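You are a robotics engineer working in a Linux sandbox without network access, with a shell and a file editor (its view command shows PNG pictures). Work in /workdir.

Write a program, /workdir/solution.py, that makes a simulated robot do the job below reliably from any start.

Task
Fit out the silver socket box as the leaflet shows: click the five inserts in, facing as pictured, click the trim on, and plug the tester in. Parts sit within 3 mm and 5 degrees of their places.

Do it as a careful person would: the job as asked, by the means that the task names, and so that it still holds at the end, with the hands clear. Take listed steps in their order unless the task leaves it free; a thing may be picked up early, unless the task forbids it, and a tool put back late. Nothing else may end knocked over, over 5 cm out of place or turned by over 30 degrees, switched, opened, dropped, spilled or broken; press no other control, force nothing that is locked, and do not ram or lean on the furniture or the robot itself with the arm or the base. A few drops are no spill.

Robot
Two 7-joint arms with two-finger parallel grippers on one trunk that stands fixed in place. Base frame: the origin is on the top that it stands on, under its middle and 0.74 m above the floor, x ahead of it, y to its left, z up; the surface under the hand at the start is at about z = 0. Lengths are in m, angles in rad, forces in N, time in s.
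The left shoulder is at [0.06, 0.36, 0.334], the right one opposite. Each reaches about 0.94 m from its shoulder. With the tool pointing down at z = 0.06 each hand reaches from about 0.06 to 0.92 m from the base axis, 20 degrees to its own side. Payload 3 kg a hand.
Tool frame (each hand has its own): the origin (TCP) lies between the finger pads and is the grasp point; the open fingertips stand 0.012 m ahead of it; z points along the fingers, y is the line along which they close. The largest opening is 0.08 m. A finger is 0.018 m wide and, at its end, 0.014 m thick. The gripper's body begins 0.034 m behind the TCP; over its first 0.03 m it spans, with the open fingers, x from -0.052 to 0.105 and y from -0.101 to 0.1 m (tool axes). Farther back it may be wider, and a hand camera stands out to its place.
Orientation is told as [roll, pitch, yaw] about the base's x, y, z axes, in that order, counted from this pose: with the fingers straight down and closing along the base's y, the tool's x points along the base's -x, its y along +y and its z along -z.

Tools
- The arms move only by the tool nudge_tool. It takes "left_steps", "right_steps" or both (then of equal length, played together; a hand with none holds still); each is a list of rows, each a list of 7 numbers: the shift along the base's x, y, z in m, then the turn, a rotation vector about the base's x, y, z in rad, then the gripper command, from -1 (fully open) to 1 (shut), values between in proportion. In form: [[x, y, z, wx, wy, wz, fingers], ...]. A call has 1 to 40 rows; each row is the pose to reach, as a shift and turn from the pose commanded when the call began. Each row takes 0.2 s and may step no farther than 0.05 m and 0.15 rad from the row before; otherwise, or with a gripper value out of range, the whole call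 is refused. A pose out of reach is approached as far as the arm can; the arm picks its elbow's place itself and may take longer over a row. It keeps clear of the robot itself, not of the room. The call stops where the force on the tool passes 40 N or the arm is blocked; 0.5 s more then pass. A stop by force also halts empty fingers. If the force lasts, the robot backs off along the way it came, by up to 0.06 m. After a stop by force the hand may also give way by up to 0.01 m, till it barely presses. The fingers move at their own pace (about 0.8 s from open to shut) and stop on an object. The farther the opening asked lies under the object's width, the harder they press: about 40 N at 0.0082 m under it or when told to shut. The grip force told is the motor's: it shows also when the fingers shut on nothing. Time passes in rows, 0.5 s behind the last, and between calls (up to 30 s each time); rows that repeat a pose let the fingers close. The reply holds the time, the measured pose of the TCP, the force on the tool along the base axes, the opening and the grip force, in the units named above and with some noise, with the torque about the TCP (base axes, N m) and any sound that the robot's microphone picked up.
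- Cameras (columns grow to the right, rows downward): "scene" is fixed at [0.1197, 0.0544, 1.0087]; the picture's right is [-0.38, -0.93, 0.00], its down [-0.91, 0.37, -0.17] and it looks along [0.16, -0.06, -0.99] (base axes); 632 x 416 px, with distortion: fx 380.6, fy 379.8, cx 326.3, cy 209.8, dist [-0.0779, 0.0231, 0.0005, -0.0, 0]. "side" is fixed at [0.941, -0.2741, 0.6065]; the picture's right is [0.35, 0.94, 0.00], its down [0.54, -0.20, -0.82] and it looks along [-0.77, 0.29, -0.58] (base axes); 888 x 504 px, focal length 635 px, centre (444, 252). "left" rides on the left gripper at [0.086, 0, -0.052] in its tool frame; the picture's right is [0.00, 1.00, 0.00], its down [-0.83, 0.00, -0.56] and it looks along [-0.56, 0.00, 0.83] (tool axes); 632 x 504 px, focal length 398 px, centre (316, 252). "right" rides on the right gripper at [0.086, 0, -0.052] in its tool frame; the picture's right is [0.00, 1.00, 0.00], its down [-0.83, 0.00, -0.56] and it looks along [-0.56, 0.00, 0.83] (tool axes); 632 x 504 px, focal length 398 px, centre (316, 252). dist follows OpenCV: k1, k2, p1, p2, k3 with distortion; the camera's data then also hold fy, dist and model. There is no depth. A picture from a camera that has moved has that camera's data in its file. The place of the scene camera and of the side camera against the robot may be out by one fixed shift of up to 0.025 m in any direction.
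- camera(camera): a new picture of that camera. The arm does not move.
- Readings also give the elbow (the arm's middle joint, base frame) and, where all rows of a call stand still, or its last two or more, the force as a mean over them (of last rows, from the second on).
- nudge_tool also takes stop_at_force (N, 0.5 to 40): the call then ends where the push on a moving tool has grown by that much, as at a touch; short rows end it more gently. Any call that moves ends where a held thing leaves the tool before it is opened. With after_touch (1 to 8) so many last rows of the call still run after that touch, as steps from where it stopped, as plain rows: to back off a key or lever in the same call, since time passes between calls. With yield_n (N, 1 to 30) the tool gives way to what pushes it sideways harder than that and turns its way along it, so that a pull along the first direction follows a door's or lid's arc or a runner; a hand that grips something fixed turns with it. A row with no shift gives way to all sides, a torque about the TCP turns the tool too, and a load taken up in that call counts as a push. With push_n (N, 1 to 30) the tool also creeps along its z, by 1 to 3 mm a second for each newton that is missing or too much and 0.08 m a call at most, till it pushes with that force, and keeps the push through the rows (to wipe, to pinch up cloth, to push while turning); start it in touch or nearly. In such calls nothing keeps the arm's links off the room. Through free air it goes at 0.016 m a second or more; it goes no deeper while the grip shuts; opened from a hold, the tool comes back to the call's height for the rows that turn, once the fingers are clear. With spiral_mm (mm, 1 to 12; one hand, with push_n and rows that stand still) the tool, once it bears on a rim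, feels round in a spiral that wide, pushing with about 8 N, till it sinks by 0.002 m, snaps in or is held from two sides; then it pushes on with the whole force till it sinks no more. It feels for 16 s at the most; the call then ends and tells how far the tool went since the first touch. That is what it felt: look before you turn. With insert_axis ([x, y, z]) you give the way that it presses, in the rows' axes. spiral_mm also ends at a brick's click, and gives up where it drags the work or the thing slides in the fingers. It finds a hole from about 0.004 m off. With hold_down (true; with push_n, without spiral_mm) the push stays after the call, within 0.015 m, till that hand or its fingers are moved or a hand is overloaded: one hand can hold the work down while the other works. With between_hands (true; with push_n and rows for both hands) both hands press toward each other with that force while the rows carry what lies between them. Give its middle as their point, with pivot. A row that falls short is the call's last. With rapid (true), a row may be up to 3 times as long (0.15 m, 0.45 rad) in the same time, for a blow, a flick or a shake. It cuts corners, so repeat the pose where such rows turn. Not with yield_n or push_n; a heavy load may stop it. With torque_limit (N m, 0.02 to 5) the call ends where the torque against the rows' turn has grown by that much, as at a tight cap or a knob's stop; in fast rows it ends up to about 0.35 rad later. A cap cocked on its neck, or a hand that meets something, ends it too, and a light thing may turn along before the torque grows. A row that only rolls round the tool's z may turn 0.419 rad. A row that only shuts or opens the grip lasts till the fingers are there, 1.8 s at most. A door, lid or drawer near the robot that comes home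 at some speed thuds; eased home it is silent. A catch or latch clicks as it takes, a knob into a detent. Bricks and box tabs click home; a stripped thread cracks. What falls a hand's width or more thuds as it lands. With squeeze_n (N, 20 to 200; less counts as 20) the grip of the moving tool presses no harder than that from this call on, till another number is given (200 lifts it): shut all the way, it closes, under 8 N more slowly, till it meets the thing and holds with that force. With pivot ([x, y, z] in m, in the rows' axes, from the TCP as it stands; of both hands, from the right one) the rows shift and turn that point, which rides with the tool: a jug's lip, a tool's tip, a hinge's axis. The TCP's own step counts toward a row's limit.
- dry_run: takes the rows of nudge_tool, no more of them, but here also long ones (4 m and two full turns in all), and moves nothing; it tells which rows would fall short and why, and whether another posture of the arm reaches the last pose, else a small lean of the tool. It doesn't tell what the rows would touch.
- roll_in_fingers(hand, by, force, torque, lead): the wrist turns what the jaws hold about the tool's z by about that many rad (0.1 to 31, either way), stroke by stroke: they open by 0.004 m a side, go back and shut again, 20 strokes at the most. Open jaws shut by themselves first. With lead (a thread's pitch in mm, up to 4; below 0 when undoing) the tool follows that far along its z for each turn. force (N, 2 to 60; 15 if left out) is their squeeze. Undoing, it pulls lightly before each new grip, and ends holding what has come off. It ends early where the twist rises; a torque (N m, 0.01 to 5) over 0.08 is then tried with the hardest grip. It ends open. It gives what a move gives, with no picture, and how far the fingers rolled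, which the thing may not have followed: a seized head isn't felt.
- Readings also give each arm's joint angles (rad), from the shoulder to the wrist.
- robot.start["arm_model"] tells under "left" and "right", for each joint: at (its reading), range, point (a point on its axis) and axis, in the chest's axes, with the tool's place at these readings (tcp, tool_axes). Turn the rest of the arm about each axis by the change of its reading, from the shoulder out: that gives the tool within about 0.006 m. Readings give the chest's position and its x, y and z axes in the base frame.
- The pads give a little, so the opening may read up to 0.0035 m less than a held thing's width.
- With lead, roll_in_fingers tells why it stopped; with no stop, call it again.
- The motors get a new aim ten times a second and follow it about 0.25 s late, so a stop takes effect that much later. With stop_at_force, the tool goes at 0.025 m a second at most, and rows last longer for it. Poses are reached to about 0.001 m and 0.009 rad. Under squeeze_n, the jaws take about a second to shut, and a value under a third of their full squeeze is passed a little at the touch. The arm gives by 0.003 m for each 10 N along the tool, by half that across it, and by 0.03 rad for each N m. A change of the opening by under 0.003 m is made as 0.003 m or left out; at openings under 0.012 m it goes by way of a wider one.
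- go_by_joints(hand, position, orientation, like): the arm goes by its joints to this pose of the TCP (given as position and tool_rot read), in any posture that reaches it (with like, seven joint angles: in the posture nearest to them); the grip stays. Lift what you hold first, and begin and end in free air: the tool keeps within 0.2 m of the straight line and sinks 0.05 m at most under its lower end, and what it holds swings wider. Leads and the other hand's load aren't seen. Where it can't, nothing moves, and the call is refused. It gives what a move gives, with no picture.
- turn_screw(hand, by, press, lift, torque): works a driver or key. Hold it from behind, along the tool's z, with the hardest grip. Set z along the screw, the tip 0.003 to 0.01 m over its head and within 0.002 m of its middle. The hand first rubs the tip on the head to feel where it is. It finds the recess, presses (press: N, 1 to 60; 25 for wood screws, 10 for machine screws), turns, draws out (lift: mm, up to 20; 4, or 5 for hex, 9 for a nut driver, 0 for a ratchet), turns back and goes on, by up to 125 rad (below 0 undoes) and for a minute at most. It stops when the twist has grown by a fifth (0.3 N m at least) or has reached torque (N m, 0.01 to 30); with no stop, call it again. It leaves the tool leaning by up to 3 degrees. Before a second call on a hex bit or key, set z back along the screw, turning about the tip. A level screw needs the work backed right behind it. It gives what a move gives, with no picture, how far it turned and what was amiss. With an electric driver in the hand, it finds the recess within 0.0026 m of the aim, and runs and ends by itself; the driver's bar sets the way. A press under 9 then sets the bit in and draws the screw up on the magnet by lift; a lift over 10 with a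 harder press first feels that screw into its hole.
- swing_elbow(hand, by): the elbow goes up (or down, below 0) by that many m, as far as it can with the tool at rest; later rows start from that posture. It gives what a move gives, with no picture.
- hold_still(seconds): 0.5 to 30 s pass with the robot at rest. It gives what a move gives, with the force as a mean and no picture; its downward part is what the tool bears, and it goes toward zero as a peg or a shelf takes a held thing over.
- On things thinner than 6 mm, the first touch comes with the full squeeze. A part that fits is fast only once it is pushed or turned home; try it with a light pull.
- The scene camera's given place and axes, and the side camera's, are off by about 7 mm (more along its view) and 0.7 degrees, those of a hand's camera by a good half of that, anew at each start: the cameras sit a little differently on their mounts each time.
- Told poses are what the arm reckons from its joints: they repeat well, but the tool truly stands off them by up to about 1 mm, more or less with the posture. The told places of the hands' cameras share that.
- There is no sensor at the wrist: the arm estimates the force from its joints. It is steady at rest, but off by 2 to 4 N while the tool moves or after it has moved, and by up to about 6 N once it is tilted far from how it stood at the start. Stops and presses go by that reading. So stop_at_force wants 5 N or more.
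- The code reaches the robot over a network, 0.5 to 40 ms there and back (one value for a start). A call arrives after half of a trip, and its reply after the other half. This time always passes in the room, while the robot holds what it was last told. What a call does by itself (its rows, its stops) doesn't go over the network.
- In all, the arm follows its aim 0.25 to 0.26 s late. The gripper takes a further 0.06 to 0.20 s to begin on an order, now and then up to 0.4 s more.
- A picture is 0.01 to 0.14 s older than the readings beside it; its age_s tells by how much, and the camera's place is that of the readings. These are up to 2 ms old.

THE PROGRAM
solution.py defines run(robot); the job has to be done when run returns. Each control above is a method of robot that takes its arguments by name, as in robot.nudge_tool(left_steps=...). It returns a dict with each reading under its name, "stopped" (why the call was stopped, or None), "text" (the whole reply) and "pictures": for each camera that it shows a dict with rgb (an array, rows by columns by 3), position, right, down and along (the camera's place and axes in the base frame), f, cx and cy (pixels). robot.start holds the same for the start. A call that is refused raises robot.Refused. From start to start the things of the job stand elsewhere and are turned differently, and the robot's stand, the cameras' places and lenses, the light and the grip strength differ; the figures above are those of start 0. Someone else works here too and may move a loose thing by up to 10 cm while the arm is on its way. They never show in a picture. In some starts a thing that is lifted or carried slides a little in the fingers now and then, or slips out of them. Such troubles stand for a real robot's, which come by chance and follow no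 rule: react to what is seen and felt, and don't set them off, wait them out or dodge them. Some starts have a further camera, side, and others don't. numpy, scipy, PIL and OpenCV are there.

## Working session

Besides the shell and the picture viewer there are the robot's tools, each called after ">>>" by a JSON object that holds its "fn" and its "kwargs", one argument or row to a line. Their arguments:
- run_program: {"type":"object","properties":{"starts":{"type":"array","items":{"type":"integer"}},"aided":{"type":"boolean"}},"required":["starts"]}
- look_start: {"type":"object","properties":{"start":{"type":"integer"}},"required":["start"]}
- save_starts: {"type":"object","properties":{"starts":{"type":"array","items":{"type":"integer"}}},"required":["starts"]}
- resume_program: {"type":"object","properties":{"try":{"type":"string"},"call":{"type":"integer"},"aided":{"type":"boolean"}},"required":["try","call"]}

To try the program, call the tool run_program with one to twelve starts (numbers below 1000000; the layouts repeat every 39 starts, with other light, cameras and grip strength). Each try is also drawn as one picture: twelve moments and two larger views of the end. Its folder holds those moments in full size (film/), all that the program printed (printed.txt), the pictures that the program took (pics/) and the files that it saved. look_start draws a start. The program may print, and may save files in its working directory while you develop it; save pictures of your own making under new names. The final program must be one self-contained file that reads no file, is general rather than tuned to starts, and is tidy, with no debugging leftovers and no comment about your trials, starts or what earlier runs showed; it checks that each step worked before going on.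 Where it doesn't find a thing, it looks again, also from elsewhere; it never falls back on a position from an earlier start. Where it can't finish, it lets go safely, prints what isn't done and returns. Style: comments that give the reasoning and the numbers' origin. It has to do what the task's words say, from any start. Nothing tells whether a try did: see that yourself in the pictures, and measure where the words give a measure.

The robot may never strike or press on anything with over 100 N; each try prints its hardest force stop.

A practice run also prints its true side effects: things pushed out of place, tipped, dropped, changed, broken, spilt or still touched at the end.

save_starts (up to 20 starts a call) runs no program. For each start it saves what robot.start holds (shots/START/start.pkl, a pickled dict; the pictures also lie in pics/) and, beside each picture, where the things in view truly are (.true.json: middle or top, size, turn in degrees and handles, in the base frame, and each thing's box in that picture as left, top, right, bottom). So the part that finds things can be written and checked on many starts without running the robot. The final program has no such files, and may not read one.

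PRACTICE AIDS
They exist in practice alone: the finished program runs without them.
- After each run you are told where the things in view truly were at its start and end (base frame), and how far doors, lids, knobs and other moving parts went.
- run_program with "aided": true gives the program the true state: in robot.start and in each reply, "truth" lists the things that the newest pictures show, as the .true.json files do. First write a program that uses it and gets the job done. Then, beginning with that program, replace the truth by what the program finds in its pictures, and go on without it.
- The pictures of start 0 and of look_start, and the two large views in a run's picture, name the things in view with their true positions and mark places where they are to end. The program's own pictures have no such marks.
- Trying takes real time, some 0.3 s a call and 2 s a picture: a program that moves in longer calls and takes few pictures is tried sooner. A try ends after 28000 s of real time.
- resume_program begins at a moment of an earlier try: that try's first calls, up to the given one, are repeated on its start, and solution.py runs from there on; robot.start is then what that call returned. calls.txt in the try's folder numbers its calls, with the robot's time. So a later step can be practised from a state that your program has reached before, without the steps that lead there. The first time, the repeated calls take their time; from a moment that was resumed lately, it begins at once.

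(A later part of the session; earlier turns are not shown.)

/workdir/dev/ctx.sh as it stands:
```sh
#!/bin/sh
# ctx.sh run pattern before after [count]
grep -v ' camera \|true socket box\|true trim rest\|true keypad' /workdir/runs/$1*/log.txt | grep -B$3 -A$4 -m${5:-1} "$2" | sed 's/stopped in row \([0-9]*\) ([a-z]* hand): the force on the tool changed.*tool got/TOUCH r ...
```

>>> {"fn": "run_program", "kwargs": {
  "starts": [22,23,24,26,40,44,47,50],
  "aided": true
}}

```text
start 22: the program ran to its end; ended at 1375 s after 596 calls; force stops 0; side effects: none; picture: runs/037_start22/film.png
truly, at the start (base frame, m): red breaker insert middle [0.147, -0.071, 0.019], turned 90.0 degrees; white socket insert middle [0.138, 0.038, 0.019], turned -51.0 degrees; black socket insert middle [0.471, -0.212, 0.019], turned -40.0 degrees; blue charger insert middle [0.161, 0.153, 0.019], turned 145.0 degrees; green network insert middle [0.396, 0.306, 0.019], turned -61.0 degrees; black trim frame middle [0.393, 0.084, 0.016], turned -98.0 degrees; yellow socket tester middle [0.245, 0.027, 0.018], turned -21.0 degrees; socket box leaflet middle [0.668, 0.18, 0.133], turned -97.0 degrees; trim rest middle [0.393, 0.084, 0.006], turned -98.0 degrees; tester stand middle [0.245, -0.095, 0.013], turned -90.0 degrees
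truly, at the end (base frame, m): red breaker insert middle [0.3, 0.229, 0.031], turned -90.0 degrees; white socket insert middle [0.3, 0.177, 0.031], turned -90.0 degrees; black socket insert middle [0.3, 0.125, 0.031], turned 90.0 degrees; blue charger insert middle [0.3, 0.073, 0.031], turned -90.0 degrees; green network insert middle [0.3, 0.021, 0.031], turned -90.0 degrees; black trim frame middle [0.378, 0.109, 0.011], turned -93.0 degrees; yellow socket tester middle [0.245, 0.027, 0.018], turned -21.0 degrees
red insert: it left the fingers
red insert: the arm did not get there
red insert: no way to carry it
red insert: no way to carry it
red insert: things do not lie as they did
red insert: it left the fingers
red insert: it left the fingers
white insert: it left the fingers
white insert: the fingers have less room than it seemed
white insert: it left the fingers
white insert: things do not lie as they did
black insert: it left the fingers
black insert: things do not lie as they did
black insert: it does not sit in its place
blue insert: it left the fingers
green insert: it left the fingers
trim: it left the fingers
trim: no way to take it
trim: no way to take it
trim: no way to take it
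trim: no way to take it
trim: no way to take it
trim: no way to take it
trim: no way to take it
Stopped: the trim could not be fitted.
Not fitted: trim, tester

start 23: the program ran to its end; ended at 1465 s after 659 calls; force stops 0; side effects: none; picture: runs/037_start23/film.png
truly, at the start (base frame, m): red breaker insert middle [0.187, 0.009, 0.019], turned 133.0 degrees; white socket insert middle [0.088, 0.107, 0.019], turned -124.0 degrees; black socket insert middle [0.362, -0.243, 0.019], turned 154.0 degrees; blue charger insert middle [0.211, 0.337, 0.019], turned -101.0 degrees; green network insert middle [0.13, 0.212, 0.019], turned 13.0 degrees; black trim frame middle [0.363, 0.029, 0.016], turned -87.0 degrees; yellow socket tester middle [0.457, 0.019, 0.018], turned -54.0 degrees; socket box leaflet middle [0.606, -0.025, 0.133], turned -92.0 degrees; trim rest middle [0.363, 0.029, 0.006], turned -87.0 degrees
truly, at the end (base frame, m): red breaker insert middle [0.25, 0.129, 0.031], turned -90.0 degrees; white socket insert middle [0.25, 0.077, 0.031], turned -90.0 degrees; black socket insert middle [0.25, 0.025, 0.031], turned -90.0 degrees; blue charger insert middle [0.25, -0.027, 0.031], turned -90.0 degrees; green network insert middle [0.25, -0.079, 0.031], turned -90.0 degrees; black trim frame middle [0.25, 0.025, 0.046], turned -90.0 degrees; yellow socket tester middle [0.25, 0.077, 0.059], turned -90.0 degrees
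red insert: it left the fingers
red insert: no way to carry it
white insert: it left the fingers
white insert: things do not lie as they did
black insert: it left the fingers
black insert: the fingers did not close on it
blue insert: things do not lie as they did
blue insert: it left the fingers
blue insert: things do not lie as they did
green insert: no way to carry it
green insert: it left the fingers
tester: it left the fingers
All parts are fitted.

start 24: the program ran to its end; ended at 1370 s after 550 calls; force stops 1, the hardest at 82 N; side effects: none; picture: runs/037_start24/film.png
truly, at the start (base frame, m): red breaker insert middle [0.322, -0.312, 0.019], turned 90.0 degrees; white socket insert middle [0.204, 0.005, 0.019], turned 9.0 degrees; black socket insert middle [0.416, -0.399, 0.019], turned -177.0 degrees; blue charger insert middle [0.378, 0.236, 0.019], turned 2.0 degrees; green network insert middle [0.188, 0.259, 0.019], turned -26.0 degrees; black trim frame middle [0.384, -0.134, 0.016], turned -87.0 degrees; yellow socket tester middle [0.234, -0.124, 0.018], turned -166.0 degrees; socket box leaflet middle [0.682, 0.059, 0.133], turned -87.0 degrees; trim rest middle [0.384, -0.134, 0.006], turned -87.0 degrees; tester stand middle [0.245, -0.245, 0.013], turned -90.0 degrees
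truly, at the end (base frame, m): red breaker insert middle [0.3, 0.079, 0.031], turned -90.0 degrees; white socket insert middle [0.3, 0.027, 0.031], turned 90.0 degrees; black socket insert middle [0.391, -0.239, 0.036], turned -135.0 degrees; blue charger insert middle [0.378, 0.236, 0.019], turned 2.0 degrees; green network insert middle [0.188, 0.259, 0.019], turned -26.0 degrees; black trim frame middle [0.386, -0.136, 0.016], turned -87.0 degrees; yellow socket tester middle [0.234, -0.124, 0.018], turned -166.0 degrees
red insert: it left the fingers
black insert: it left the fingers
black insert: things do not lie as they did
black insert: it is nowhere to be seen
black insert: it is nowhere to be seen
black insert: it is nowhere to be seen
black insert: it is nowhere to be seen
black insert: it is nowhere to be seen
black insert: it is nowhere to be seen
black insert: it is nowhere to be seen
Stopped: the black insert could not be fitted.
Not fitted: black insert, blue insert, green insert, trim, tester

start 26: the program ran to its end; ended at 503 s after 199 calls; force stops 0; side effects: none; picture: runs/037_start26/film.png
truly, at the start (base frame, m): red breaker insert middle [0.162, -0.232, 0.019], turned 29.0 degrees; white socket insert middle [0.144, 0.102, 0.019], turned 59.0 degrees; black socket insert middle [0.356, -0.176, 0.019], turned -136.0 degrees; blue charger insert middle [0.451, 0.333, 0.019], turned -160.0 degrees; green network insert middle [0.222, 0.27, 0.019], turned -133.0 degrees; black trim frame middle [0.439, 0.013, 0.016], turned -99.0 degrees; yellow socket tester middle [0.241, -0.331, 0.018], turned 137.0 degrees; socket box leaflet middle [0.647, 0.003, 0.133], turned -87.0 degrees; trim rest middle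 [0.439, 0.013, 0.006], turned -99.0 degrees; tester stand middle [0.245, -0.145, 0.013], turned -90.0 degrees
truly, at the end (base frame, m): red breaker insert middle [0.3, 0.179, 0.031], turned -90.0 degrees; white socket insert middle [0.3, 0.127, 0.032], turned 0.0 degrees; black socket insert middle [0.356, -0.176, 0.019], turned -136.0 degrees; blue charger insert middle [0.451, 0.333, 0.019], turned -160.0 degrees; green network insert middle [0.222, 0.27, 0.019], turned -133.0 degrees; black trim frame middle [0.439, 0.013, 0.016], turned -99.0 degrees; yellow socket tester middle [0.241, -0.331, 0.018], turned 137.0 degrees
red insert: it left the fingers
white insert: it left the fingers
white insert: things do not lie as they did
white insert: it does not sit in its place
white insert: no way to take it
white insert: no way to take it
white insert: no way to take it
white insert: no way to take it
white insert: no way to take it
white insert: no way to take it
white insert: no way to take it
Stopped: the white insert could not be fitted.
Not fitted: white insert, black insert, blue insert, green insert, trim, tester

start 40: the program ran to its end; ended at 1014 s after 456 calls; force stops 0; side effects: none; picture: runs/037_start40/film.png
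truly, at the start (base frame, m): red breaker insert middle [0.217, 0.018, 0.019], turned -131.0 degrees; white socket insert middle [0.494, 0.037, 0.019], turned 27.0 degrees; black socket insert middle [0.131, -0.037, 0.019], turned 167.0 degrees; blue charger insert middle [0.397, 0.332, 0.019], turned 81.0 degrees; green network insert middle [0.216, 0.254, 0.019], turned -141.0 degrees; black trim frame middle [0.398, 0.101, 0.016], turned -98.0 degrees; yellow socket tester middle [0.421, -0.231, 0.018], turned 12.0 degrees; socket box leaflet middle [0.654, 0.149, 0.133], turned -89.0 degrees; trim rest middle [0.398, 0.101, 0.006], turned -98.0 degrees; keypad lock leaflet middle [0.95, -0.125, 0.133], turned 90.0 degrees
truly, at the end (base frame, m): red breaker insert middle [0.3, 0.179, 0.031], turned -90.0 degrees; white socket insert middle [0.3, 0.127, 0.031], turned 90.0 degrees; black socket insert middle [0.3, 0.075, 0.031], turned 90.0 degrees; blue charger insert middle [0.3, 0.023, 0.031], turned -90.0 degrees; green network insert middle [0.3, -0.029, 0.031], turned -90.0 degrees; black trim frame middle [0.3, 0.075, 0.046], turned -90.0 degrees; yellow socket tester middle [0.3, 0.127, 0.059], turned -90.0 degrees
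red insert: it left the fingers
red insert: things do not lie as they did
red insert: it does not sit in its place
white insert: it left the fingers
blue insert: it left the fingers
green insert: it left the fingers
green insert: things do not lie as they did
green insert: it left the fingers
tester: it left the fingers
All parts are fitted.

start 44: the program ran to its end; ended at 841 s after 314 calls; force stops 0; side effects: none; picture: runs/037_start44/film.png
truly, at the start (base frame, m): red breaker insert middle [0.237, -0.129, 0.019], turned 43.0 degrees; white socket insert middle [0.191, 0.378, 0.019], turned -178.0 degrees; black socket insert middle [0.458, 0.078, 0.019], turned 6.0 degrees; blue charger insert middle [0.361, 0.341, 0.019], turned 105.0 degrees; green network insert middle [0.294, 0.419, 0.019], turned 98.0 degrees; black trim frame middle [0.35, 0.087, 0.016], turned -97.0 degrees; yellow socket tester middle [0.101, 0.011, 0.018], turned -46.0 degrees; socket box leaflet middle [0.614, 0.274, 0.133], turned -88.0 degrees; trim rest middle [0.35, 0.087, 0.006], turned -97.0 degrees
truly, at the end (base frame, m): 
red insert: no way to carry it
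red insert: it left the fingers
red insert: it is nowhere to be seen
red insert: it is nowhere to be seen
red insert: it is nowhere to be seen
red insert: it is nowhere to be seen
red insert: the fingers did not get round it
red insert: it is nowhere to be seen
red insert: it is nowhere to be seen
red insert: it is nowhere to be seen
Stopped: the red insert could not be fitted.
Not fitted: red insert, white insert, black insert, blue insert, green insert, trim, tester

start 47: the program ran to its end; ended at 783 s after 378 calls; force stops 0; side effects: none; picture: runs/037_start47/film.png
truly, at the start (base frame, m): red breaker insert middle [0.193, 0.01, 0.019], turned -163.0 degrees; white socket insert middle [0.196, -0.145, 0.019], turned -1.0 degrees; black socket insert middle [0.393, -0.176, 0.019], turned 87.0 degrees; blue charger insert middle [0.262, 0.259, 0.019], turned -112.0 degrees; green network insert middle [0.083, 0.218, 0.019], turned 70.0 degrees; black trim frame middle [0.396, 0.068, 0.016], turned -85.0 degrees; yellow socket tester middle [0.09, -0.108, 0.018], turned 39.0 degrees; socket box leaflet middle [0.639, -0.001, 0.133], turned -98.0 degrees; trim rest middle [0.396, 0.068, 0.006], turned -85.0 degrees; tester stand middle [0.245, -0.245, 0.013], turned -90.0 degrees
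truly, at the end (base frame, m): red breaker insert middle [0.3, 0.079, 0.031], turned -90.0 degrees; white socket insert middle [0.3, 0.027, 0.031], turned -90.0 degrees; black socket insert middle [0.3, -0.025, 0.031], turned 90.0 degrees; blue charger insert middle [0.3, -0.077, 0.031], turned -90.0 degrees; green network insert middle [0.3, -0.129, 0.031], turned -90.0 degrees; black trim frame middle [0.386, -0.001, 0.011], turned -91.0 degrees; yellow socket tester middle [0.09, -0.108, 0.018], turned 39.0 degrees
red insert: it left the fingers
white insert: it left the fingers
black insert: it left the fingers
black insert: things do not lie as they did
blue insert: it left the fingers
green insert: it left the fingers
green insert: things do not lie as they did
trim: it left the fingers
trim: no way to take it
trim: no way to take it
trim: no way to take it
trim: no way to take it
trim: no way to take it
trim: no way to take it
trim: no way to take it
Stopped: the trim could not be fitted.
Not fitted: trim, tester

start 50: the program ran to its end; ended at 841 s after 371 calls; force stops 0; side effects: none; picture: runs/037_start50/film.png
truly, at the start (base frame, m): red breaker insert middle [0.126, -0.089, 0.019], turned -93.0 degrees; white socket insert middle [0.523, 0.285, 0.019], turned -107.0 degrees; black socket insert middle [0.428, -0.231, 0.019], turned 175.0 degrees; blue charger insert middle [0.211, 0.124, 0.019], turned -102.0 degrees; green network insert middle [0.199, 0.252, 0.019], turned -172.0 degrees; black trim frame middle [0.39, 0.05, 0.016], turned -79.0 degrees; yellow socket tester middle [0.294, -0.209, 0.02], turned -177.0 degrees; socket box leaflet middle [0.621, 0.002, 0.133], turned -96.0 degrees; trim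 rest middle [0.39, 0.05, 0.006], turned -79.0 degrees; tester stand middle [0.245, -0.245, 0.013], turned -90.0 degrees
truly, at the end (base frame, m): red breaker insert middle [0.3, 0.079, 0.031], turned -90.0 degrees; white socket insert middle [0.3, 0.027, 0.031], turned -90.0 degrees; black socket insert middle [0.3, -0.025, 0.031], turned -90.0 degrees; blue charger insert middle [0.3, -0.077, 0.031], turned -90.0 degrees; green network insert middle [0.3, -0.129, 0.031], turned -90.0 degrees; black trim frame middle [0.365, 0.019, 0.01], turned -89.0 degrees; yellow socket tester middle [0.294, -0.209, 0.02], turned -177.0 degrees
red insert: it left the fingers
white insert: things do not lie as they did
white insert: it left the fingers
white insert: things do not lie as they did
blue insert: things do not lie as they did
blue insert: it left the fingers
blue insert: things do not lie as they did
green insert: it left the fingers
green insert: things do not lie as they did
trim: it left the fingers
trim: no way to take it
trim: no way to take it
trim: no way to take it
trim: no way to take it
trim: no way to take it
trim: no way to take it
trim: no way to take it
Stopped: the trim could not be fitted.
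Not fitted: trim, tester
```

```bash
cd /workdir/dev; for r in 22 47 50; do echo "== $r"; ./ctx.sh 037_start$r 'DROP trim' 3 30; done
```

```text
== 22
 true black trim frame (0.333, 0.111, 0.072, -94.0, 1)
 #574 t1337 nudge r [333.3 110.3 96.6] [-0.2 14.9 85.9] F [-0.9 -0.4 -1.8] gap 57.0 
 true black trim frame (0.333, 0.11, 0.087, -94.0, 1)
DROP trim 0
 #575 t1338 nudge r [333.3 110.3 96.6] [-0.2 14.9 85.9] F [-1. -0.5 -1.4] gap 80.1 
 true black trim frame (0.378, 0.109, 0.011, -93.0, 167)
 #576 t1340 hold_ r [333.3 110.3 96.5] [-0.2 14.9 85.9] F [-1. -0.5 -1.5] gap 80.1 
 #577 t1342 nudge r [333.3 110.3 96.5] [-0.2 14.9 85.9] F [-1. -0.5 -1.4] gap 0.0 
TROUBLE it left the fingers
 #578 t1344 nudge r [333.4 110.3 96.4] [-0.2 14.9 85.9] F [-1. -0.5 -1.5] gap 65.7 
 #579 t1346 nudge r [334. 125.9 154.9] [-0.2 14.8 85.9] F [ 0.8 -1.2 -1.2] gap 65.7 
 #580 t1348 go_by r [323.6 58. 259.1] [-0.3 14.5 85.9] F [ 0.6 0.2 -1.6] gap 65.7 dq 0.04
 #581 t1349 go_by r [332.7 78.1 249.8] [ 0. 14.4 89.9] F [-0.1 -0.4 0.9] gap 65.7 dq 0.03
 #582 t1350 nudge r [332.9 77.5 250.3] [-0.1 14.4 89.8] F [0.2 0.2 0.9] gap 79.5 
refit trim 0.95 [378.6 108.1 11.7 -13.3 0.1 86.4] d[ 0.2 0.4 -3.9 -0.9 -13.3 -0. ] 
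find trim False 0.95 [378.6 108.1 11.7 -13.3 0.1 86.4] (1.8s)
refit trim 0.36 [301.3 125. 47.9 0. 0.1 -90.6] d[ 1. 0.1 1.9 0.1 -0. -0.4] 
find_seated trim 0.40 [300.6 124.9 47.5 0. -0. -90.2] d[ 0.3 0.1 1.5 -0. -0. -0.1] 
next_move trim NONE 
next_move trim NONE 
make_room trim NONE 
TROUBLE no way to take it
 #584 t1354 go_by r [379.2 75.8 250.5] [ 0.1 14.4 89.9] F [ 0. -1.4 1.2] gap 79.5 dq 0.01
refit trim 0.94 [378.6 108.1 11.3 -13.7 0. 86.4] d[ 0.5 0.4 -4.3 -0.8 -13.7 -0. ] 
find trim False 0.94 [378.6 108.1 11.3 -13.7 0. 86.4] (1.9s)
refit trim 0.46 [302.4 123.9 50.2 7. -0.8 -90.1] d[ 2. -1. 4.2 -0.9 -7. 0.1] 
find_seated trim 0.46 [300.6 125. 46.7 0. -0. -90.2] d[ 0.2 0.2 0.7 -0. -0. -0.1] 
next_move trim NONE 
next_move trim NONE 
make_room trim NONE 
TROUBLE no way to take it
 #586 t1357 go_by r [378.7 76. 250.6] [-0.1 14.4 89.9] F [ 0.2 -1.5 1.3] gap 79.5 dq 0.00
refit trim 0.94 [378.8 108.3 11.2 -13.6 0. 86.4] d[ 0.4 0.2 -4.3 -0.8 -13.6 0.1] 
find trim False 0.94 [378.8 108.3 11.2 -13.6 0. 86.4] (1.9s)
== 47
 true black trim frame (0.333, 0.005, 0.072, -89.0, 0)
 #357 t746 nudge l [332.8 5.9 96.8] [ 0. -0.1 -88.8] F [-1. -1.6 -1. ] gap 56.8 
 true black trim frame (0.332, 0.005, 0.087, -89.0, 0)
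DROP trim 0
 #358 t748 nudge l [332.8 5.9 96.7] [ 0. -0.1 -88.8] F [-1. -1.7 -0.6] gap 79.7 
 true black trim frame (0.386, -0.001, 0.011, -91.0, 167)
 #359 t750 hold_ r [ 369.9 -360. 438.8] [ 0.1 0.1 -0.1] F [ 0.2 1.1 -0.2] gap 49.0 
 #360 t752 nudge l [332.8 5.9 96.7] [ 0. -0.1 -88.8] F [-1. -1.7 -0.6] gap 0.0 
TROUBLE it left the fingers
 #361 t753 nudge l [332.8 5.9 96.7] [ 0. -0.1 -88.8] F [-1. -1.7 -0.5] gap 66.1 
 #362 t756 nudge l [332. 6.2 156.9] [ 0. -0.1 -88.8] F [-1.7 -0.1 0.2] gap 66.1 
 #363 t758 go_by l [332. 38.5 249.8] [ 0.1 14.3 -90.2] F [ 0.5 0.2 -0.4] gap 66.1 dq 0.05
 #364 t759 nudge l [332.1 38.4 249.8] [ 0.1 14.3 -90.2] F [ 0.6 0.2 -0.4] gap 80.0 
refit trim 0.88 [386.4 -0.5 11.1 -12.8 0.2 89.3] d[ 0.4 -0.6 -4.2 -0.3 -12.9 0. ] 
find trim False 0.88 [386.4 -0.5 11.1 -12.8 0.2 89.3] (1.9s)
refit trim 0.25 [299.2 -26.5 46. 0. -0.1 -90.2] d[-1.2 -1.6 0. -0.1 -0. -0.1] 
find_seated trim 0.29 [299.9 -24.9 47.7 -0. -0. -90.1] d[-0.5 0. 1.7 -0. 0. 0. ] 
next_move trim NONE 
make_room trim NONE 
TROUBLE no way to take it
 #366 t763 go_by l [387.3 31.5 250.2] [ 0. 14.4 -90.2] F [-0.7 -1.3 -0.3] gap 80.0 dq 0.01
refit trim 0.90 [386.7 -0.5 11.1 -13.5 0.2 89.4] d[ -0.6 -0.4 -4.2 -0.5 -13.5 0.6] 
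find trim False 0.90 [386.7 -0.5 11.1 -13.5 0.2 89.4] (2.0s)
refit trim 0.40 [300.1 -25.6 44.8 4.3 -0.9 -90. ] d[-0.3 -0.7 -1.2 -0.9 -4.3 0.2] 
find_seated trim 0.36 [300.4 -25. 47.1 0. -0. -90.2] d[-0.1 -0. 1.1 -0. -0. -0. ] 
next_move trim NONE 
make_room trim NONE 
TROUBLE no way to take it
 #368 t766 go_by l [386.8 31.5 250.4] [ 0.1 14.3 -90.2] F [-0.7 -1.3 -0.1] gap 80.0 dq 0.00
refit trim 0.89 [386.2 -0.5 10.7 -13.4 0.3 89.3] d[ -0.7 -0.7 -4.6 -0.6 -13.4 0.6] 
find trim False 0.89 [386.2 -0.5 10.7 -13.4 0.3 89.3] (1.8s)
refit trim 0.44 [299.1 -25.7 43.2 3.5 -1.7 -89.7] d[-1.3 -0.8 -2.8 -1.7 -3.5 0.5] 
find_seated trim 0.40 [300.2 -24.9 47.1 0. -0. -90.2] d[-0.3 0. 1.1 -0. -0. -0. ] 
next_move trim NONE 
== 50
 true black trim frame (0.335, 0.009, 0.071, -81.0, 0)
 #350 t806 nudge l [336.3 7.4 96.3] [ -0.1 14.9 -80.9] F [-1. 0.7 -0.2] gap 57.1 
 true black trim frame (0.336, 0.009, 0.086, -81.0, 0)
DROP trim 0
 #351 t807 nudge l [336.3 7.3 96.2] [ -0.1 14.9 -81.4] F [-1.4 0.9 0.4] gap 79.9 
 true black trim frame (0.365, 0.019, 0.01, -89.0, 13)
 #352 t809 hold_ r [ 370.3 -360.2 438.5] [-0.1 -0.2 -0.1] F [-0.6 1.5 -1. ] gap 49.0 
 #353 t810 nudge l [336.3 7.4 96.1] [ -0.1 14.9 -81.4] F [-1.2 1. 0.5] gap 0.0 
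TROUBLE it left the fingers
 #354 t812 nudge l [336.3 7.4 96.1] [ -0.1 14.9 -81.4] F [-1.1 1.1 0.5] gap 66.0 
 #355 t815 nudge l [338.1 -7.6 154.2] [ -0.1 14.9 -81.4] F [-1.3 1.5 0. ] gap 66.0 
 #356 t817 go_by l [305.2 9.3 250.1] [ 0.3 14.3 0.1] F [0. 0.4 1.1] gap 66.0 dq 0.03
 #357 t819 nudge l [305.4 9.2 250.2] [ 0. 14.2 -0.1] F [ 0.1 -0.1 0.7] gap 79.9 
refit trim 0.91 [365.5 19.6 10.4 -11.5 -0. 90.9] d[ 1. 0.2 -5.3 0.2 -11.5 0.1] 
find trim False 0.91 [365.5 19.6 10.4 -11.5 -0. 90.9] (1.7s)
refit trim 0.30 [300.7 -24.7 48.4 -0.1 0. -89.9] d[ 0.8 0.5 2.4 0. 0.1 -0.1] 
find_seated trim 0.32 [300.3 -25. 48.3 -0. 0. -89.8] d[ 0.3 0.3 2.3 0. 0. -0.1] 
next_move trim NONE 
make_room trim NONE 
TROUBLE no way to take it
 #359 t822 go_by l [334.2 19.8 250.2] [-0.1 14.3 -0.1] F [-0.9 -0.1 -0.5] gap 79.9 dq 0.00
refit trim 0.89 [366. 20.1 10.7 -13.1 0.1 90.9] d[ 0.4 0. -4.9 0.1 -13.2 -0.3] 
find trim False 0.89 [366. 20.1 10.7 -13.1 0.1 90.9] (1.8s)
refit trim 0.27 [302.4 -24.5 48.7 -0. 0.1 -89.9] d[ 2.4 0.8 2.7 0.1 0. -0.1] 
find_seated trim 0.32 [302.4 -24.5 48.7 -0. 0.1 -89.9] d[ 2.4 0.8 2.7 0.1 0. -0.1] 
next_move trim NONE 
make_room trim NONE 
TROUBLE no way to take it
 #361 t825 go_by l [334. 19.7 250.3] [ 0. 14.2 -0.1] F [-1. -0.2 -0.5] gap 79.9 dq 0.00
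refit trim 0.93 [365.2 19.5 10.7 -13.2 0. 90.9] d[ 0.5 0.1 -4.9 0.2 -13.2 -0.2] 
find trim False 0.93 [365.2 19.5 10.7 -13.2 0. 90.9] (1.7s)
refit trim 0.28 [301.6 -24.8 49.2 0. 0.1 -89.7] d[ 1.7 0.4 3.2 0.1 -0. 0.1] 
find_seated trim 0.27 [300.4 -25.1 48.4 0. 0. -89.8] d[ 0.5 0.2 2.4 0. -0. -0. ] 
next_move trim NONE 
```

View /workdir/runs/037_start44/film.png

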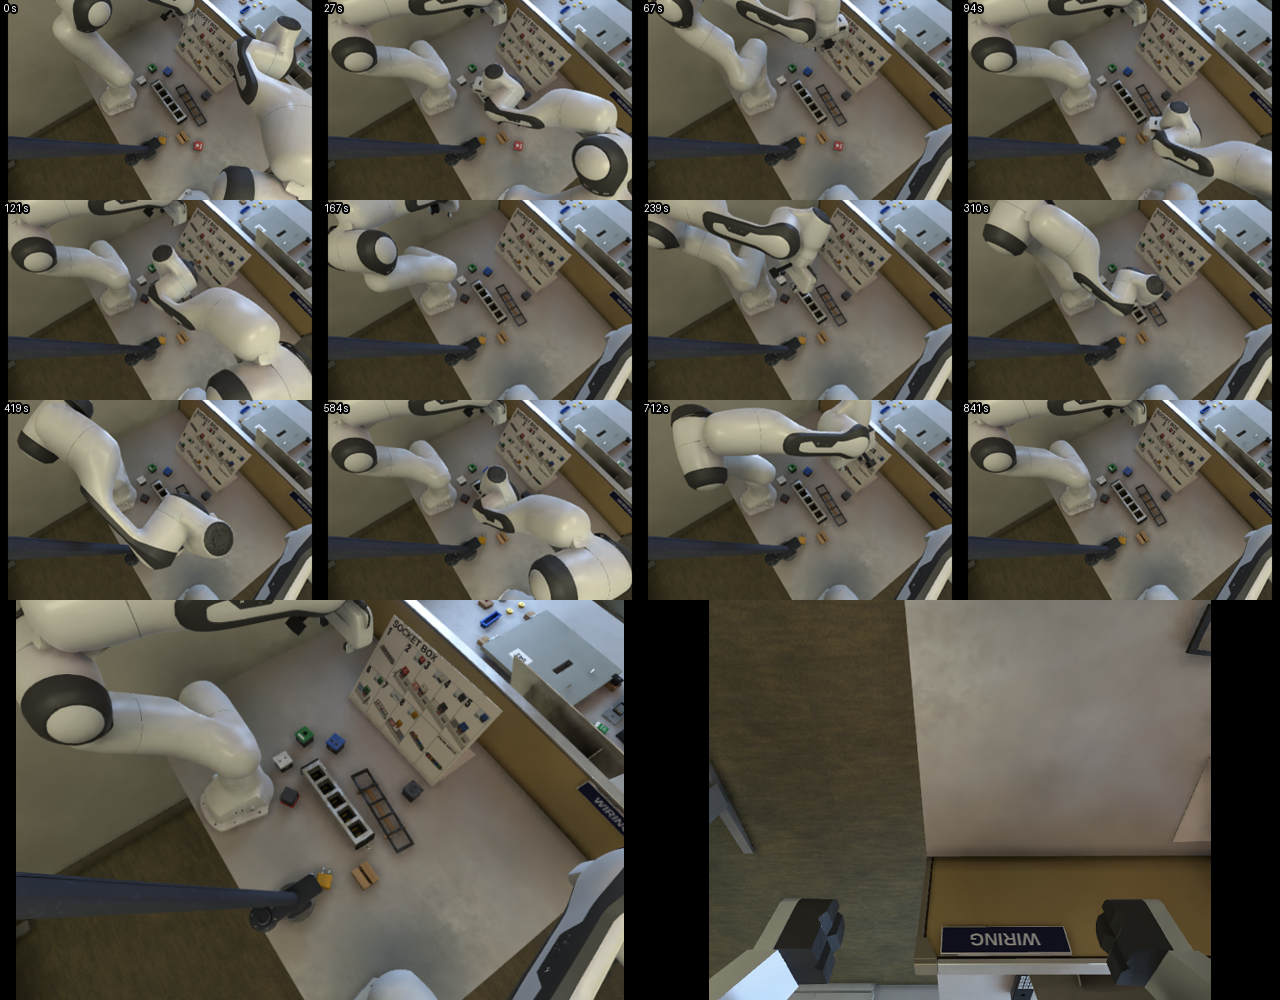

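```bash
cd /workdir/dev; grep -A150 -m1 'DROP red' ../runs/037_start44/log.txt | grep -v '^refit\|go_by\|nudge\|true socket\|true trim' | cut -c1-170 | head -40;  grep 'find \|confirm\|camera\|true red\|TROUBLE' ../runs/037_start44/log.txt | sed -n '50,130p'
```

```text
DROP red insert -0.1532506088058233
  #53 t113 hold_ r [245.5 157.  122.4] [  0.2 -23.7 129.6] F [-0.7 -0.4  0.9] gap 80.1   
TROUBLE it left the fingers
  #59 camera right
find red insert False 0.00 None (0.0s)
find_seated red insert 0.05 [250.3 278.9  36.5  -0.   -0.  -90.2] d[ 0.   0.1  5.5 -0.   0.  -0. ] (0.7s)
  #61 camera right
find red insert False 0.00 None (0.0s)
find_seated red insert 0.00 [250.3 278.9  32.2  -0.    0.  -90.2] d[-0.   0.   1.2  0.   0.  -0. ] (0.5s)
find red insert True 0.79 [ 146.5  269.    19.   180.    -0.  -149.5] (9.6s)
find red insert True 0.80 [ 147.2  268.1   19.   180.    -0.  -149.9] (8.8s)
TROUBLE no arm can stand there
TROUBLE no arm can stand there
confirm red insert 0 0.00 None (0.0s)
  #64 camera right
find red insert False 0.00 None (0.0s)
find_seated red insert 0.00 [250.3 278.9  33.9  -0.    0.  -90.2] d[ 0.1 -0.   2.9  0.   0.  -0. ] (0.5s)
  #67 camera right
find red insert False 0.00 None (0.0s)
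find_seated red insert 0.00 [250.3 278.9  37.2  -0.   -0.  -90.2] d[ 0.   0.   6.2 -0.   0.  -0. ] (0.5s)
  #70 camera left
find red insert False 0.00 None (0.0s)
find_seated red insert 0.00 [250.3 278.8  34.1   0.    0.  -90.2] d[-0.  -0.   3.1  0.  -0.  -0. ] (0.5s)
  #72 camera left
find red insert False 0.00 None (0.0s)
find_seated red insert 0.00 [250.3 278.9  34.5   0.   -0.  -90.2] d[-0.   0.   3.5 -0.  -0.  -0. ] (0.7s)
  #75 camera left
find red insert False 0.00 None (0.0s)
find_seated red insert 0.00 [250.3 278.9  31.    0.    0.  -90.2] d[0. 0. 0. 0. 0. 0.] (0.5s)
  #77 camera left
find red insert False 0.00 None (0.0s)
find_seated red insert 0.00 [250.3 278.9  31.    0.    0.  -90.2] d[0. 0. 0. 0. 0. 0.] (0.5s)
  #79 camera left
find red insert False 0.00 None (0.0s)
find_seated red insert 0.00 [250.3 278.8  26.7  -0.    0.  -90.2] d[ 0.  -0.  -4.3  0.   0.  -0. ] (0.6s)
  #81 camera left
find red insert False 0.00 None (0.0s)
find_seated red insert 0.07 [250.  174.9  36.4  -0.   -0.  -90.2] d[  -0.3 -104.     5.4   -0.     0.     0. ] (0.5s)
  #83 camera left
find red insert False 0.00 None (0.0s)
find red insert False 0.98 [ 237.3 -129.2   19.    -0.     0.    42.9] (0.4s)
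  #44 camera right
  #48 camera right
       true red breaker insert (0.237, -0.128, 0.019, 43.0, 0)
       true red breaker insert (0.246, 0.157, 0.087, -50.0, 1)
       true red breaker insert (0.244, 0.159, 0.103, -50.0, 9)
TROUBLE it left the fingers
  #59 camera right
find red insert False 0.00 None (0.0s)
  #61 camera right
find red insert False 0.00 None (0.0s)
find red insert True 0.79 [ 146.5  269.    19.   180.    -0.  -149.5] (9.6s)
find red insert True 0.80 [ 147.2  268.1   19.   180.    -0.  -149.9] (8.8s)
TROUBLE no arm can stand there
TROUBLE no arm can stand there
confirm red insert 0 0.00 None (0.0s)
  #64 camera right
find red insert False 0.00 None (0.0s)
  #67 camera right
find red insert False 0.00 None (0.0s)
  #70 camera left
find red insert False 0.00 None (0.0s)
  #72 camera left
find red insert False 0.00 None (0.0s)
  #75 camera left
find red insert False 0.00 None (0.0s)
  #77 camera left
find red insert False 0.00 None (0.0s)
  #79 camera left
find red insert False 0.00 None (0.0s)
  #81 camera left
find red insert False 0.00 None (0.0s)
  #83 camera left
find red insert False 0.00 None (0.0s)
  #85 camera left
find red insert False 0.00 None (0.0s)
  #87 camera left
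find red insert False 0.00 None (0.0s)
  #89 camera left
find red insert False 0.00 None (0.0s)
find red insert True 0.80 [ 146.9  268.1   19.  -180.    -0.   120.2] (7.9s)
find red insert True 0.91 [ 450.4   79.7   30.  -109.8   69.  -119.3] (9.5s)
find red insert True 0.84 [142.1 293.2  69.5 169.3 -15.7 -59. ] (11.5s)
find red insert True 0.80 [ 145.8  266.6   19.  -180.     0.   120.2] (13.6s)
find red insert True 0.56 [ 337.2   16.5   42.2 -158.2   10.8  -99.2] (8.0s)
find red insert True 0.43 [332.   28.8  39.7 155.4  39.7 165.4] (4.6s)
find red insert True 0.52 [442.7  86.   52.2 180.    0.    6.1] (12.3s)
find red insert True 0.80 [ 146.   269.1   19.   180.     0.  -149.9] (11.3s)
find red insert True 0.70 [361.1 162.6  28.1  40.8  25.8 -37.2] (10.8s)
find red insert True 0.30 [531.  266.   69.7 138.3   3.   78.5] (5.6s)
find red insert True 0.48 [ 447.6   67.5   52.5 -180.    -0.    96.3] (5.9s)
find red insert True 0.54 [462.1  67.1  49.2 179.9  -0.  -83.9] (7.8s)
  #91 camera left
  #93 camera left
confirm red insert 2 0.10 [462.1  81.5  37.2 165.1  27.7  26.2] (3.8s)
TROUBLE no arm can stand there
TROUBLE no arm can stand there
confirm red insert 0 0.00 None (0.0s)
TROUBLE no arm can stand there
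TROUBLE no arm can stand there
confirm red insert 0 0.00 None (0.0s)
TROUBLE no arm can stand there
TROUBLE no arm can stand there
confirm red insert 0 0.00 None (0.0s)
TROUBLE it is nowhere to be seen
  #95 camera left
find red insert False 0.00 None (0.0s)
  #97 camera left
find red insert False 0.00 None (0.0s)
  #100 camera left
find red insert False 0.00 None (0.0s)
  #102 camera left
find red insert False 0.00 None (0.0s)
  #105 camera left
find red insert False 0.00 None (0.0s)
  #107 camera left
find red insert False 0.00 None (0.0s)
  #109 camera left
find red insert False 0.00 None (0.0s)
  #111 camera left
find red insert False 0.00 None (0.0s)
```

```bash
cd /workdir/dev; ./ctx.sh 037_start24 'DROP black' 3 70 | grep -v '^refit'; grep -n 'force' ../runs/037_start24/log.txt | grep -v changed
```

```text
 true black socket insert (0.346, -0.175, 0.088, -125.0, 0)
 #123 t266 nudge r [ 346.3 -174.4 122.6] [ 0.1 -22.1 -124.9] F [ 1.6 -1. -1.8] gap 44.4 
 true black socket insert (0.344, -0.177, 0.103, -125.0, 7)
DROP black insert -0.12458945019674406
 #124 t267 nudge r [ 347. -174.5 122.6] [ 0.1 -22.1 -124.9] F [ 1.6 -1.2 -1.2] gap 80.1 
 true black socket insert (0.391, -0.239, 0.036, -135.0, 137)
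 true black trim frame (0.386, -0.136, 0.016, -87.0, 0)
 #125 t269 hold_ r [ 347. -174.5 122.6] [ 0.1 -22.1 -124.9] F [ 1.5 -1.4 -1.1] gap 80.1 
 #126 t271 nudge r [ 346.9 -174.5 122.5] [ 0.1 -22.1 -124.9] F [ 1.5 -1. -0.9] gap 0.0 
TROUBLE it left the fingers
 #127 t272 nudge r [ 346.9 -174.5 122.4] [ 0.1 -22.1 -124.9] F [ 1.5 -1.3 -1. ] gap 53.1 
 #128 t275 nudge r [ 359.2 -155.6 177.7] [ 0.1 -22.1 -124.9] F [ 1.5 -3.1 -0.5] gap 53.1 
 #129 t277 go_by r [ 429.9 -177.6 235.4] [ -0.1 -0.8 179.9] F [ 1.8 -1.5 -1.5] gap 53.1 dq 0.05
 #130 t279 nudge r [ 429.8 -177.7 235.2] [ 0. -0.8 -180. ] F [ 1.6 -1.4 -1.6] gap 80.1 
find black insert False 0.29 [ 394.1 -227.5 19. -0. 0. -88.7] 
find_seated black insert 0.35 [ 299.8 -127.8 33.4 -0. -0. 179.8] d[ -0.3 -102.6 2.4 -0. 0. -90.1] 
 #132 t283 go_by r [ 344.9 -209.3 250.3] [-0.1 14.2 89.8] F [ 2.6 -0.6 0.1] gap 80.1 dq 0.02
find black insert False 0.28 [ 377.8 -250.8 19. 0. -0. 91.8] 
find_seated black insert 0.35 [299.9 -25.1 31.7 0. -0. -90.1] d[-0.1 0. 0.7 -0. -0. 0. ] 
find black insert True 0.64 [ -45.9 -65.4 31.6 -115.4 -66.7 172.2] (6.4s)
find black insert True 0.52 [ 375.1 -66.9 57.9 -110.6 -44.8 -64.7] (5.1s)
 #134 t301 nudge r [ 344.3 -204.6 270.1] [-0.1 14.2 89.9] F [-0.3 -2.5 -3.4] gap 80.1 
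 #135 t305 nudge r [ 344.7 -199.6 289.2] [-0.1 14.2 89.9] F [ 2.4 -1.4 -1.8] gap 80.1 
 #136 t310 nudge r [ 344.6 -194.3 308.9] [-0.1 14.2 89.9] F [ 3.3 -1.4 -1.8] gap 80.1 
TROUBLE the right arm found no way
 #137 t314 nudge r [ 344.6 -189.9 328.4] [-0.1 14.2 89.9] F [ 2.2 -1.7 -1.4] gap 80.1 
 #138 t319 nudge r [ 344.4 -185. 348. ] [-0.1 14.2 89.9] F [ 3.2 -3.2 -1.2] gap 80.1 
 #139 t323 go_by r [ 364.2 -179. 282.3] [-4.7 10.1 75.7] F [ 2. -1.7 1.1] gap 80.1 dq 0.02
 #140 t325 go_by r [ 360.9 -166.9 210.9] [-6.3 5.7 62.7] F [ 3.6 -2.4 -0.6] gap 80.1 dq 0.01
 #141 t326 go_by r [ 332.5 -158.7 140.6] [-5.4 1.9 50.3] F [ 2.6 -2.6 -0.3] gap 80.1 dq 0.01
 #142 t327 go_by r [ 284.2 -159.7 83. ] [-2.4 -0.4 37.7] F [ 2.8 -2.3 -0.2] gap 80.1 dq 0.05
 #143 t328 go_by r [ 192.3 -101.8 87. ] [-3.5 3.4 71.1] F [ 2.6 -2.7 -0.2] gap 80.1 dq 0.05
 #144 t329 go_by r [ 92.8 -86.2 88.5] [ -3.6 8.4 103.7] F [ 3.1 -0.7 -0.5] gap 80.1 dq 0.01
 #145 t331 go_by r [ 4.4 -109.8 85.5] [ -1.7 14.2 136.6] F [ 1.5 -0.3 -0.3] gap 80.1 dq 0.01
 #146 t332 go_by r [ -59.5 -161.3 79.8] [ 3.5 20.5 169.9] F [ 1.9 -0.6 -0.1] gap 80.1 dq 0.18
 #147 t333 go_by r [ -76.2 -117.3 102.6] [ 3. 24. 175.7] F [ 1.7 -1.2 -2.9] gap 80.1 dq 0.02
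 #148 t334 go_by r [-78.9 -65.6 133.4] [ 0.2 29.1 -179.8] F [ 1.1 -1.2 -1.3] gap 80.1 dq 0.01
confirm black insert 1 0.20 [-77.9 -61.5 21.6 86.1 -0. 88.8] (2.1s)
 #150 t341 nudge r [-88.4 -65.2 151.6] [ 0.1 29.1 -179.9] F [ 2.3 0. -1. ] gap 80.1 
 #151 t346 nudge r [-98.7 -65.9 169. ] [ 0.1 29.1 -179.8] F [ 1.9 -1.3 -1.8] gap 80.1 
 #152 t349 go_by r [-19.4 -93.9 190.5] [ 12.2 50.1 -160.7] F [ 1.6 -1.1 -2.5] gap 80.1 dq 0.03
 #153 t350 go_by r [ 61.4 -118.8 237.2] [ 52.5 65.7 -122.2] F [ 0.2 -3.5 -1.7] gap 80.1 dq 0.01
 REFUSED go_by_joints it found no way there; nothing moved [1.0872930435516233, -0.9825026852161076, 1.4516352173192444, 3.03687, -0.5057159141858669, 1.4195208838048334,
TROUBLE the right arm found no way
 #154 t355 nudge r [ 42.1 -119.8 241.6] [ 52.4 65.7 -122.3] F [ 0.5 -1.7 -0.9] gap 80.1 
 #155 t360 go_by r [ 77.3 -167.3 192.8] [ 35. 54.3 -165.6] F [ 0.3 -1.3 -1.2] gap 80.1 dq 0.00
 #156 t361 go_by r [ 71.8 -125.1 339. ] [-32.6 55.4 126.2] F [ 1.3 -1.3 -0.4] gap 80.1 dq 0.03
 #157 t363 go_by r [ 31.6 -178.9 482.9] [-59.8 22.6 100.2] F [-0.2 -1.7 -1.1] gap 80.1 dq 0.43
 #158 t364 go_by r [ 167.4 -166.8 402.6] [-38.8 26.9 84.8] F [-0.2 -1.8 -0.5] gap 80.1 dq 0.02
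 #159 t366 go_by r [ 251.3 -240. 292.2] [-19. 33.3 65.5] F [ 2.4 -2.6 -1.9] gap 80.1 dq 0.01
 #160 t367 go_by r [ 328.5 -160.2 234.1] [ -4.1 30.9 103. ] F [ 2.1 -2.3 -0.6] gap 80.1 dq 0.02
 #161 t368 go_by r [371.1 -62.9 165.1] [ 0.1 14.1 135. ] F [ 0.7 -0.3 0.1] gap 80.1 dq 0.01
805:  #268 t655 go_by r [  30.8 -144.3   21.4] [  7.   19.3 142.2] F [ 1.4  0.4 -1.9] gap 80.1 stopped (right hand): the force on the tool passed its limit at 82 N (the readings are from after the stop); the commanded pose is now the measured one  dq 0.15
```

```bash
cd /workdir/dev; sed -n 785,812p ../runs/037_start24/log.txt | grep -v '^refit' | cut -c1-200; grep -c 'left the tool' ../runs/03[4-6]*/log.txt; grep -B0 -A3 'left the tool' ../runs/0[23]*/log.txt | grep -v 037_ | grep 'true' | cut -c1-150
```

```text
confirm black insert 2 0.18 [375.9 242.5  26.  169.7  31.2  83.7] (3.0s)
TROUBLE no arm can stand there
TROUBLE no arm can stand there
confirm black insert 0 0.00 None (0.0s)
  #261 t639 nudge r [371.7 174.8 153.1] [ -0.1  29.3 -90. ] F [ 3.9 -2.  -0.9] gap 80.1   
  #262 t643 nudge r [371.3 164.8 170.4] [  0.   29.3 -89.9] F [ 2.8 -2.  -1.2] gap 80.1   
  #263 t648 go_by r [326.6 113.6 179.5] [ 26.1   2.8 -24. ] F [ 2.4 -0.5 -0.6] gap 80.1   dq 0.06
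  #264 t650 go_by r [275.   65.6 191.4] [ 11.7 -28.   38.6] F [ 2.7 -0.2 -0.9] gap 80.1   dq 0.06
  #265 t652 go_by r [211.8  16.  198.6] [-26.3 -24.9 114.8] F [ 1.1 -2.7 -0.4] gap 80.1   dq 0.03
  #266 t653 go_by r [107.5 -10.9 111. ] [ -9.4 -11.3 121.9] F [ 0.7 -0.8 -1.1] gap 80.1   dq 0.07
  #267 t654 go_by r [ 42.1 -86.5  47.3] [  2.2   6.2 133.2] F [ 1.6 -2.6 -0.4] gap 80.1   dq 0.05
  #268 t655 go_by r [  30.8 -144.3   21.4] [  7.   19.3 142.2] F [ 1.4  0.4 -1.9] gap 80.1 stopped (right hand): the force on the tool passed its limit at 82 N (the readings are from after the stop); 
TROUBLE the right arm found no way
   REFUSED go_by_joints it found no way there; nothing moved [1.5763276843085239, 0.11599202850811818, 0.6044063649184394, 3.03687, -0.43643679272835234, 0.4773751126086777, -0.2300482111294926] [1.74
TROUBLE the right arm found no way
confirm black insert 0 0.00 None (0.0s)
TROUBLE it is nowhere to be seen
  #269 t658 go_by r [  41.  -143.7   20.4] [  6.6  19.4 138.9] F [ 1.2 -1.6 -0.7] gap 80.1   dq 0.01
  #270 t659 go_by r [  62.  -133.4   20.3] [  5.9  18.7 135.1] F [ 2.3  1.6 -0.3] gap 80.1   dq 0.05
../runs/034_start0/log.txt:0
../runs/035_start10/log.txt:0
../runs/035_start11/log.txt:0
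../runs/035_start12/log.txt:1
../runs/035_start15/log.txt:0
../runs/035_start16/log.txt:1
../runs/035_start18/log.txt:0
../runs/035_start21/log.txt:0
../runs/035_start25/log.txt:0
../runs/035_start27/log.txt:0
../runs/035_start5/log.txt:0
../runs/035_start8/log.txt:0
../runs/035_start9/log.txt:0
../runs/036_start0/log.txt:1
../runs/036_start1/log.txt:0
../runs/036_start13/log.txt:0
../runs/036_start14/log.txt:0
../runs/036_start17/log.txt:0
../runs/036_start19/log.txt:0
../runs/036_start2/log.txt:0
../runs/036_start20/log.txt:0
../runs/036_start3/log.txt:0
../runs/036_start4/log.txt:0
../runs/036_start6/log.txt:2
../runs/036_start7/log.txt:0
../runs/023_start11/log.txt-       true white socket insert (0.519, 0.214, 0.021, 151.0, 4)
../runs/023_start11/log.txt-       true blue charger insert (0.231, 0.095, 0.019, -90.0, 0)
../runs/024_start9/log.txt-       true red breaker insert (0.325, -0.226, 0.019, -160.0, 0)
../runs/024_start9/log.txt-       true tester stand (0.243, -0.193, 0.013, -91.0, 0)
../runs/029_start12/log.txt-       true red breaker insert (0.099, -0.184, 0.019, -32.0, 0)
../runs/029_start22/log.txt-       true black trim frame (0.395, 0.083, 0.016, -100.0, 0)
../runs/029_start24/log.txt-       true yellow socket tester (0.159, -0.01, 0.018, 149.0, 90)
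../runs/029_start6/log.txt-       true blue charger insert (0.117, 0.093, 0.019, 125.0, 0)
../runs/029_start6/log.txt-       true green network insert (0.435, 0.34, 0.019, 87.0, 0)
../runs/032_start12/log.txt-       true blue charger insert (0.389, 0.337, 0.019, 18.0, 0)
../runs/035_start12/log.txt-       true black trim frame (0.412, 0.14, 0.016, -113.0, 0)
../runs/035_start12/log.txt-       true trim rest (0.406, 0.132, 0.006, -96.0, 0)
../runs/035_start16/log.txt-       true blue charger insert (0.281, 0.266, 0.019, 174.0, 0)
../runs/036_start0/log.txt-       true white socket insert (0.22, -0.123, 0.022, 80.0, 86)
../runs/036_start6/log.txt-       true white socket insert (0.235, 0.228, 0.022, 81.0, 86)
../runs/036_start6/log.txt-       true blue charger insert (0.184, 0.027, 0.019, 37.0, 0)
```

```bash
cd /workdir; ls runs/037_start44/ runs/037_start44/film | head -40; cat shots/5/pics/000_scene.json; ls shots/5/pics; grep -h 'dq' runs/03[5-7]*/log.txt | awk '{print $NF}' | sort -n | awk '{a[NR]=$1} END{print NR, a[int(NR*.5)], a[int(NR*.9)], a[int(NR*.97)], a[int(NR*.99)], a[NR]}'
```

```text
runs/037_start44/:
calls.txt
film
film.png
log.txt
pics
printed.txt
solution.py
views.pkl

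runs/037_start44/film:
00_0s.png
01_27s.png
02_67s.png
03_94s.png
04_121s.png
05_167s.png
06_239s.png
07_310s.png
08_419s.png
09_584s.png
10_712s.png
11_841s.png
{"position": [0.0505, 0.1665, 1.0327], "right": [-0.238, -0.9713, 0.0], "down": [-0.9587, 0.2349, -0.1604], "along": [0.1558, -0.0382, -0.9871], "f": 428.6, "cx": 326.3, "cy": 209.8, "fy": 427.7, "dist": [-0.0779, 0.0231, 0.0005, -0.0, 0], "model": "radial", "age_s": 0.041}000_left.json
000_left.png
000_left.true.json
000_right.json
000_right.png
000_right.true.json
000_scene.json
000_scene.png
000_scene.true.json
000_side.json
000_side.png
000_side.true.json
2436 0.01 0.05 0.08 0.13 0.43
```

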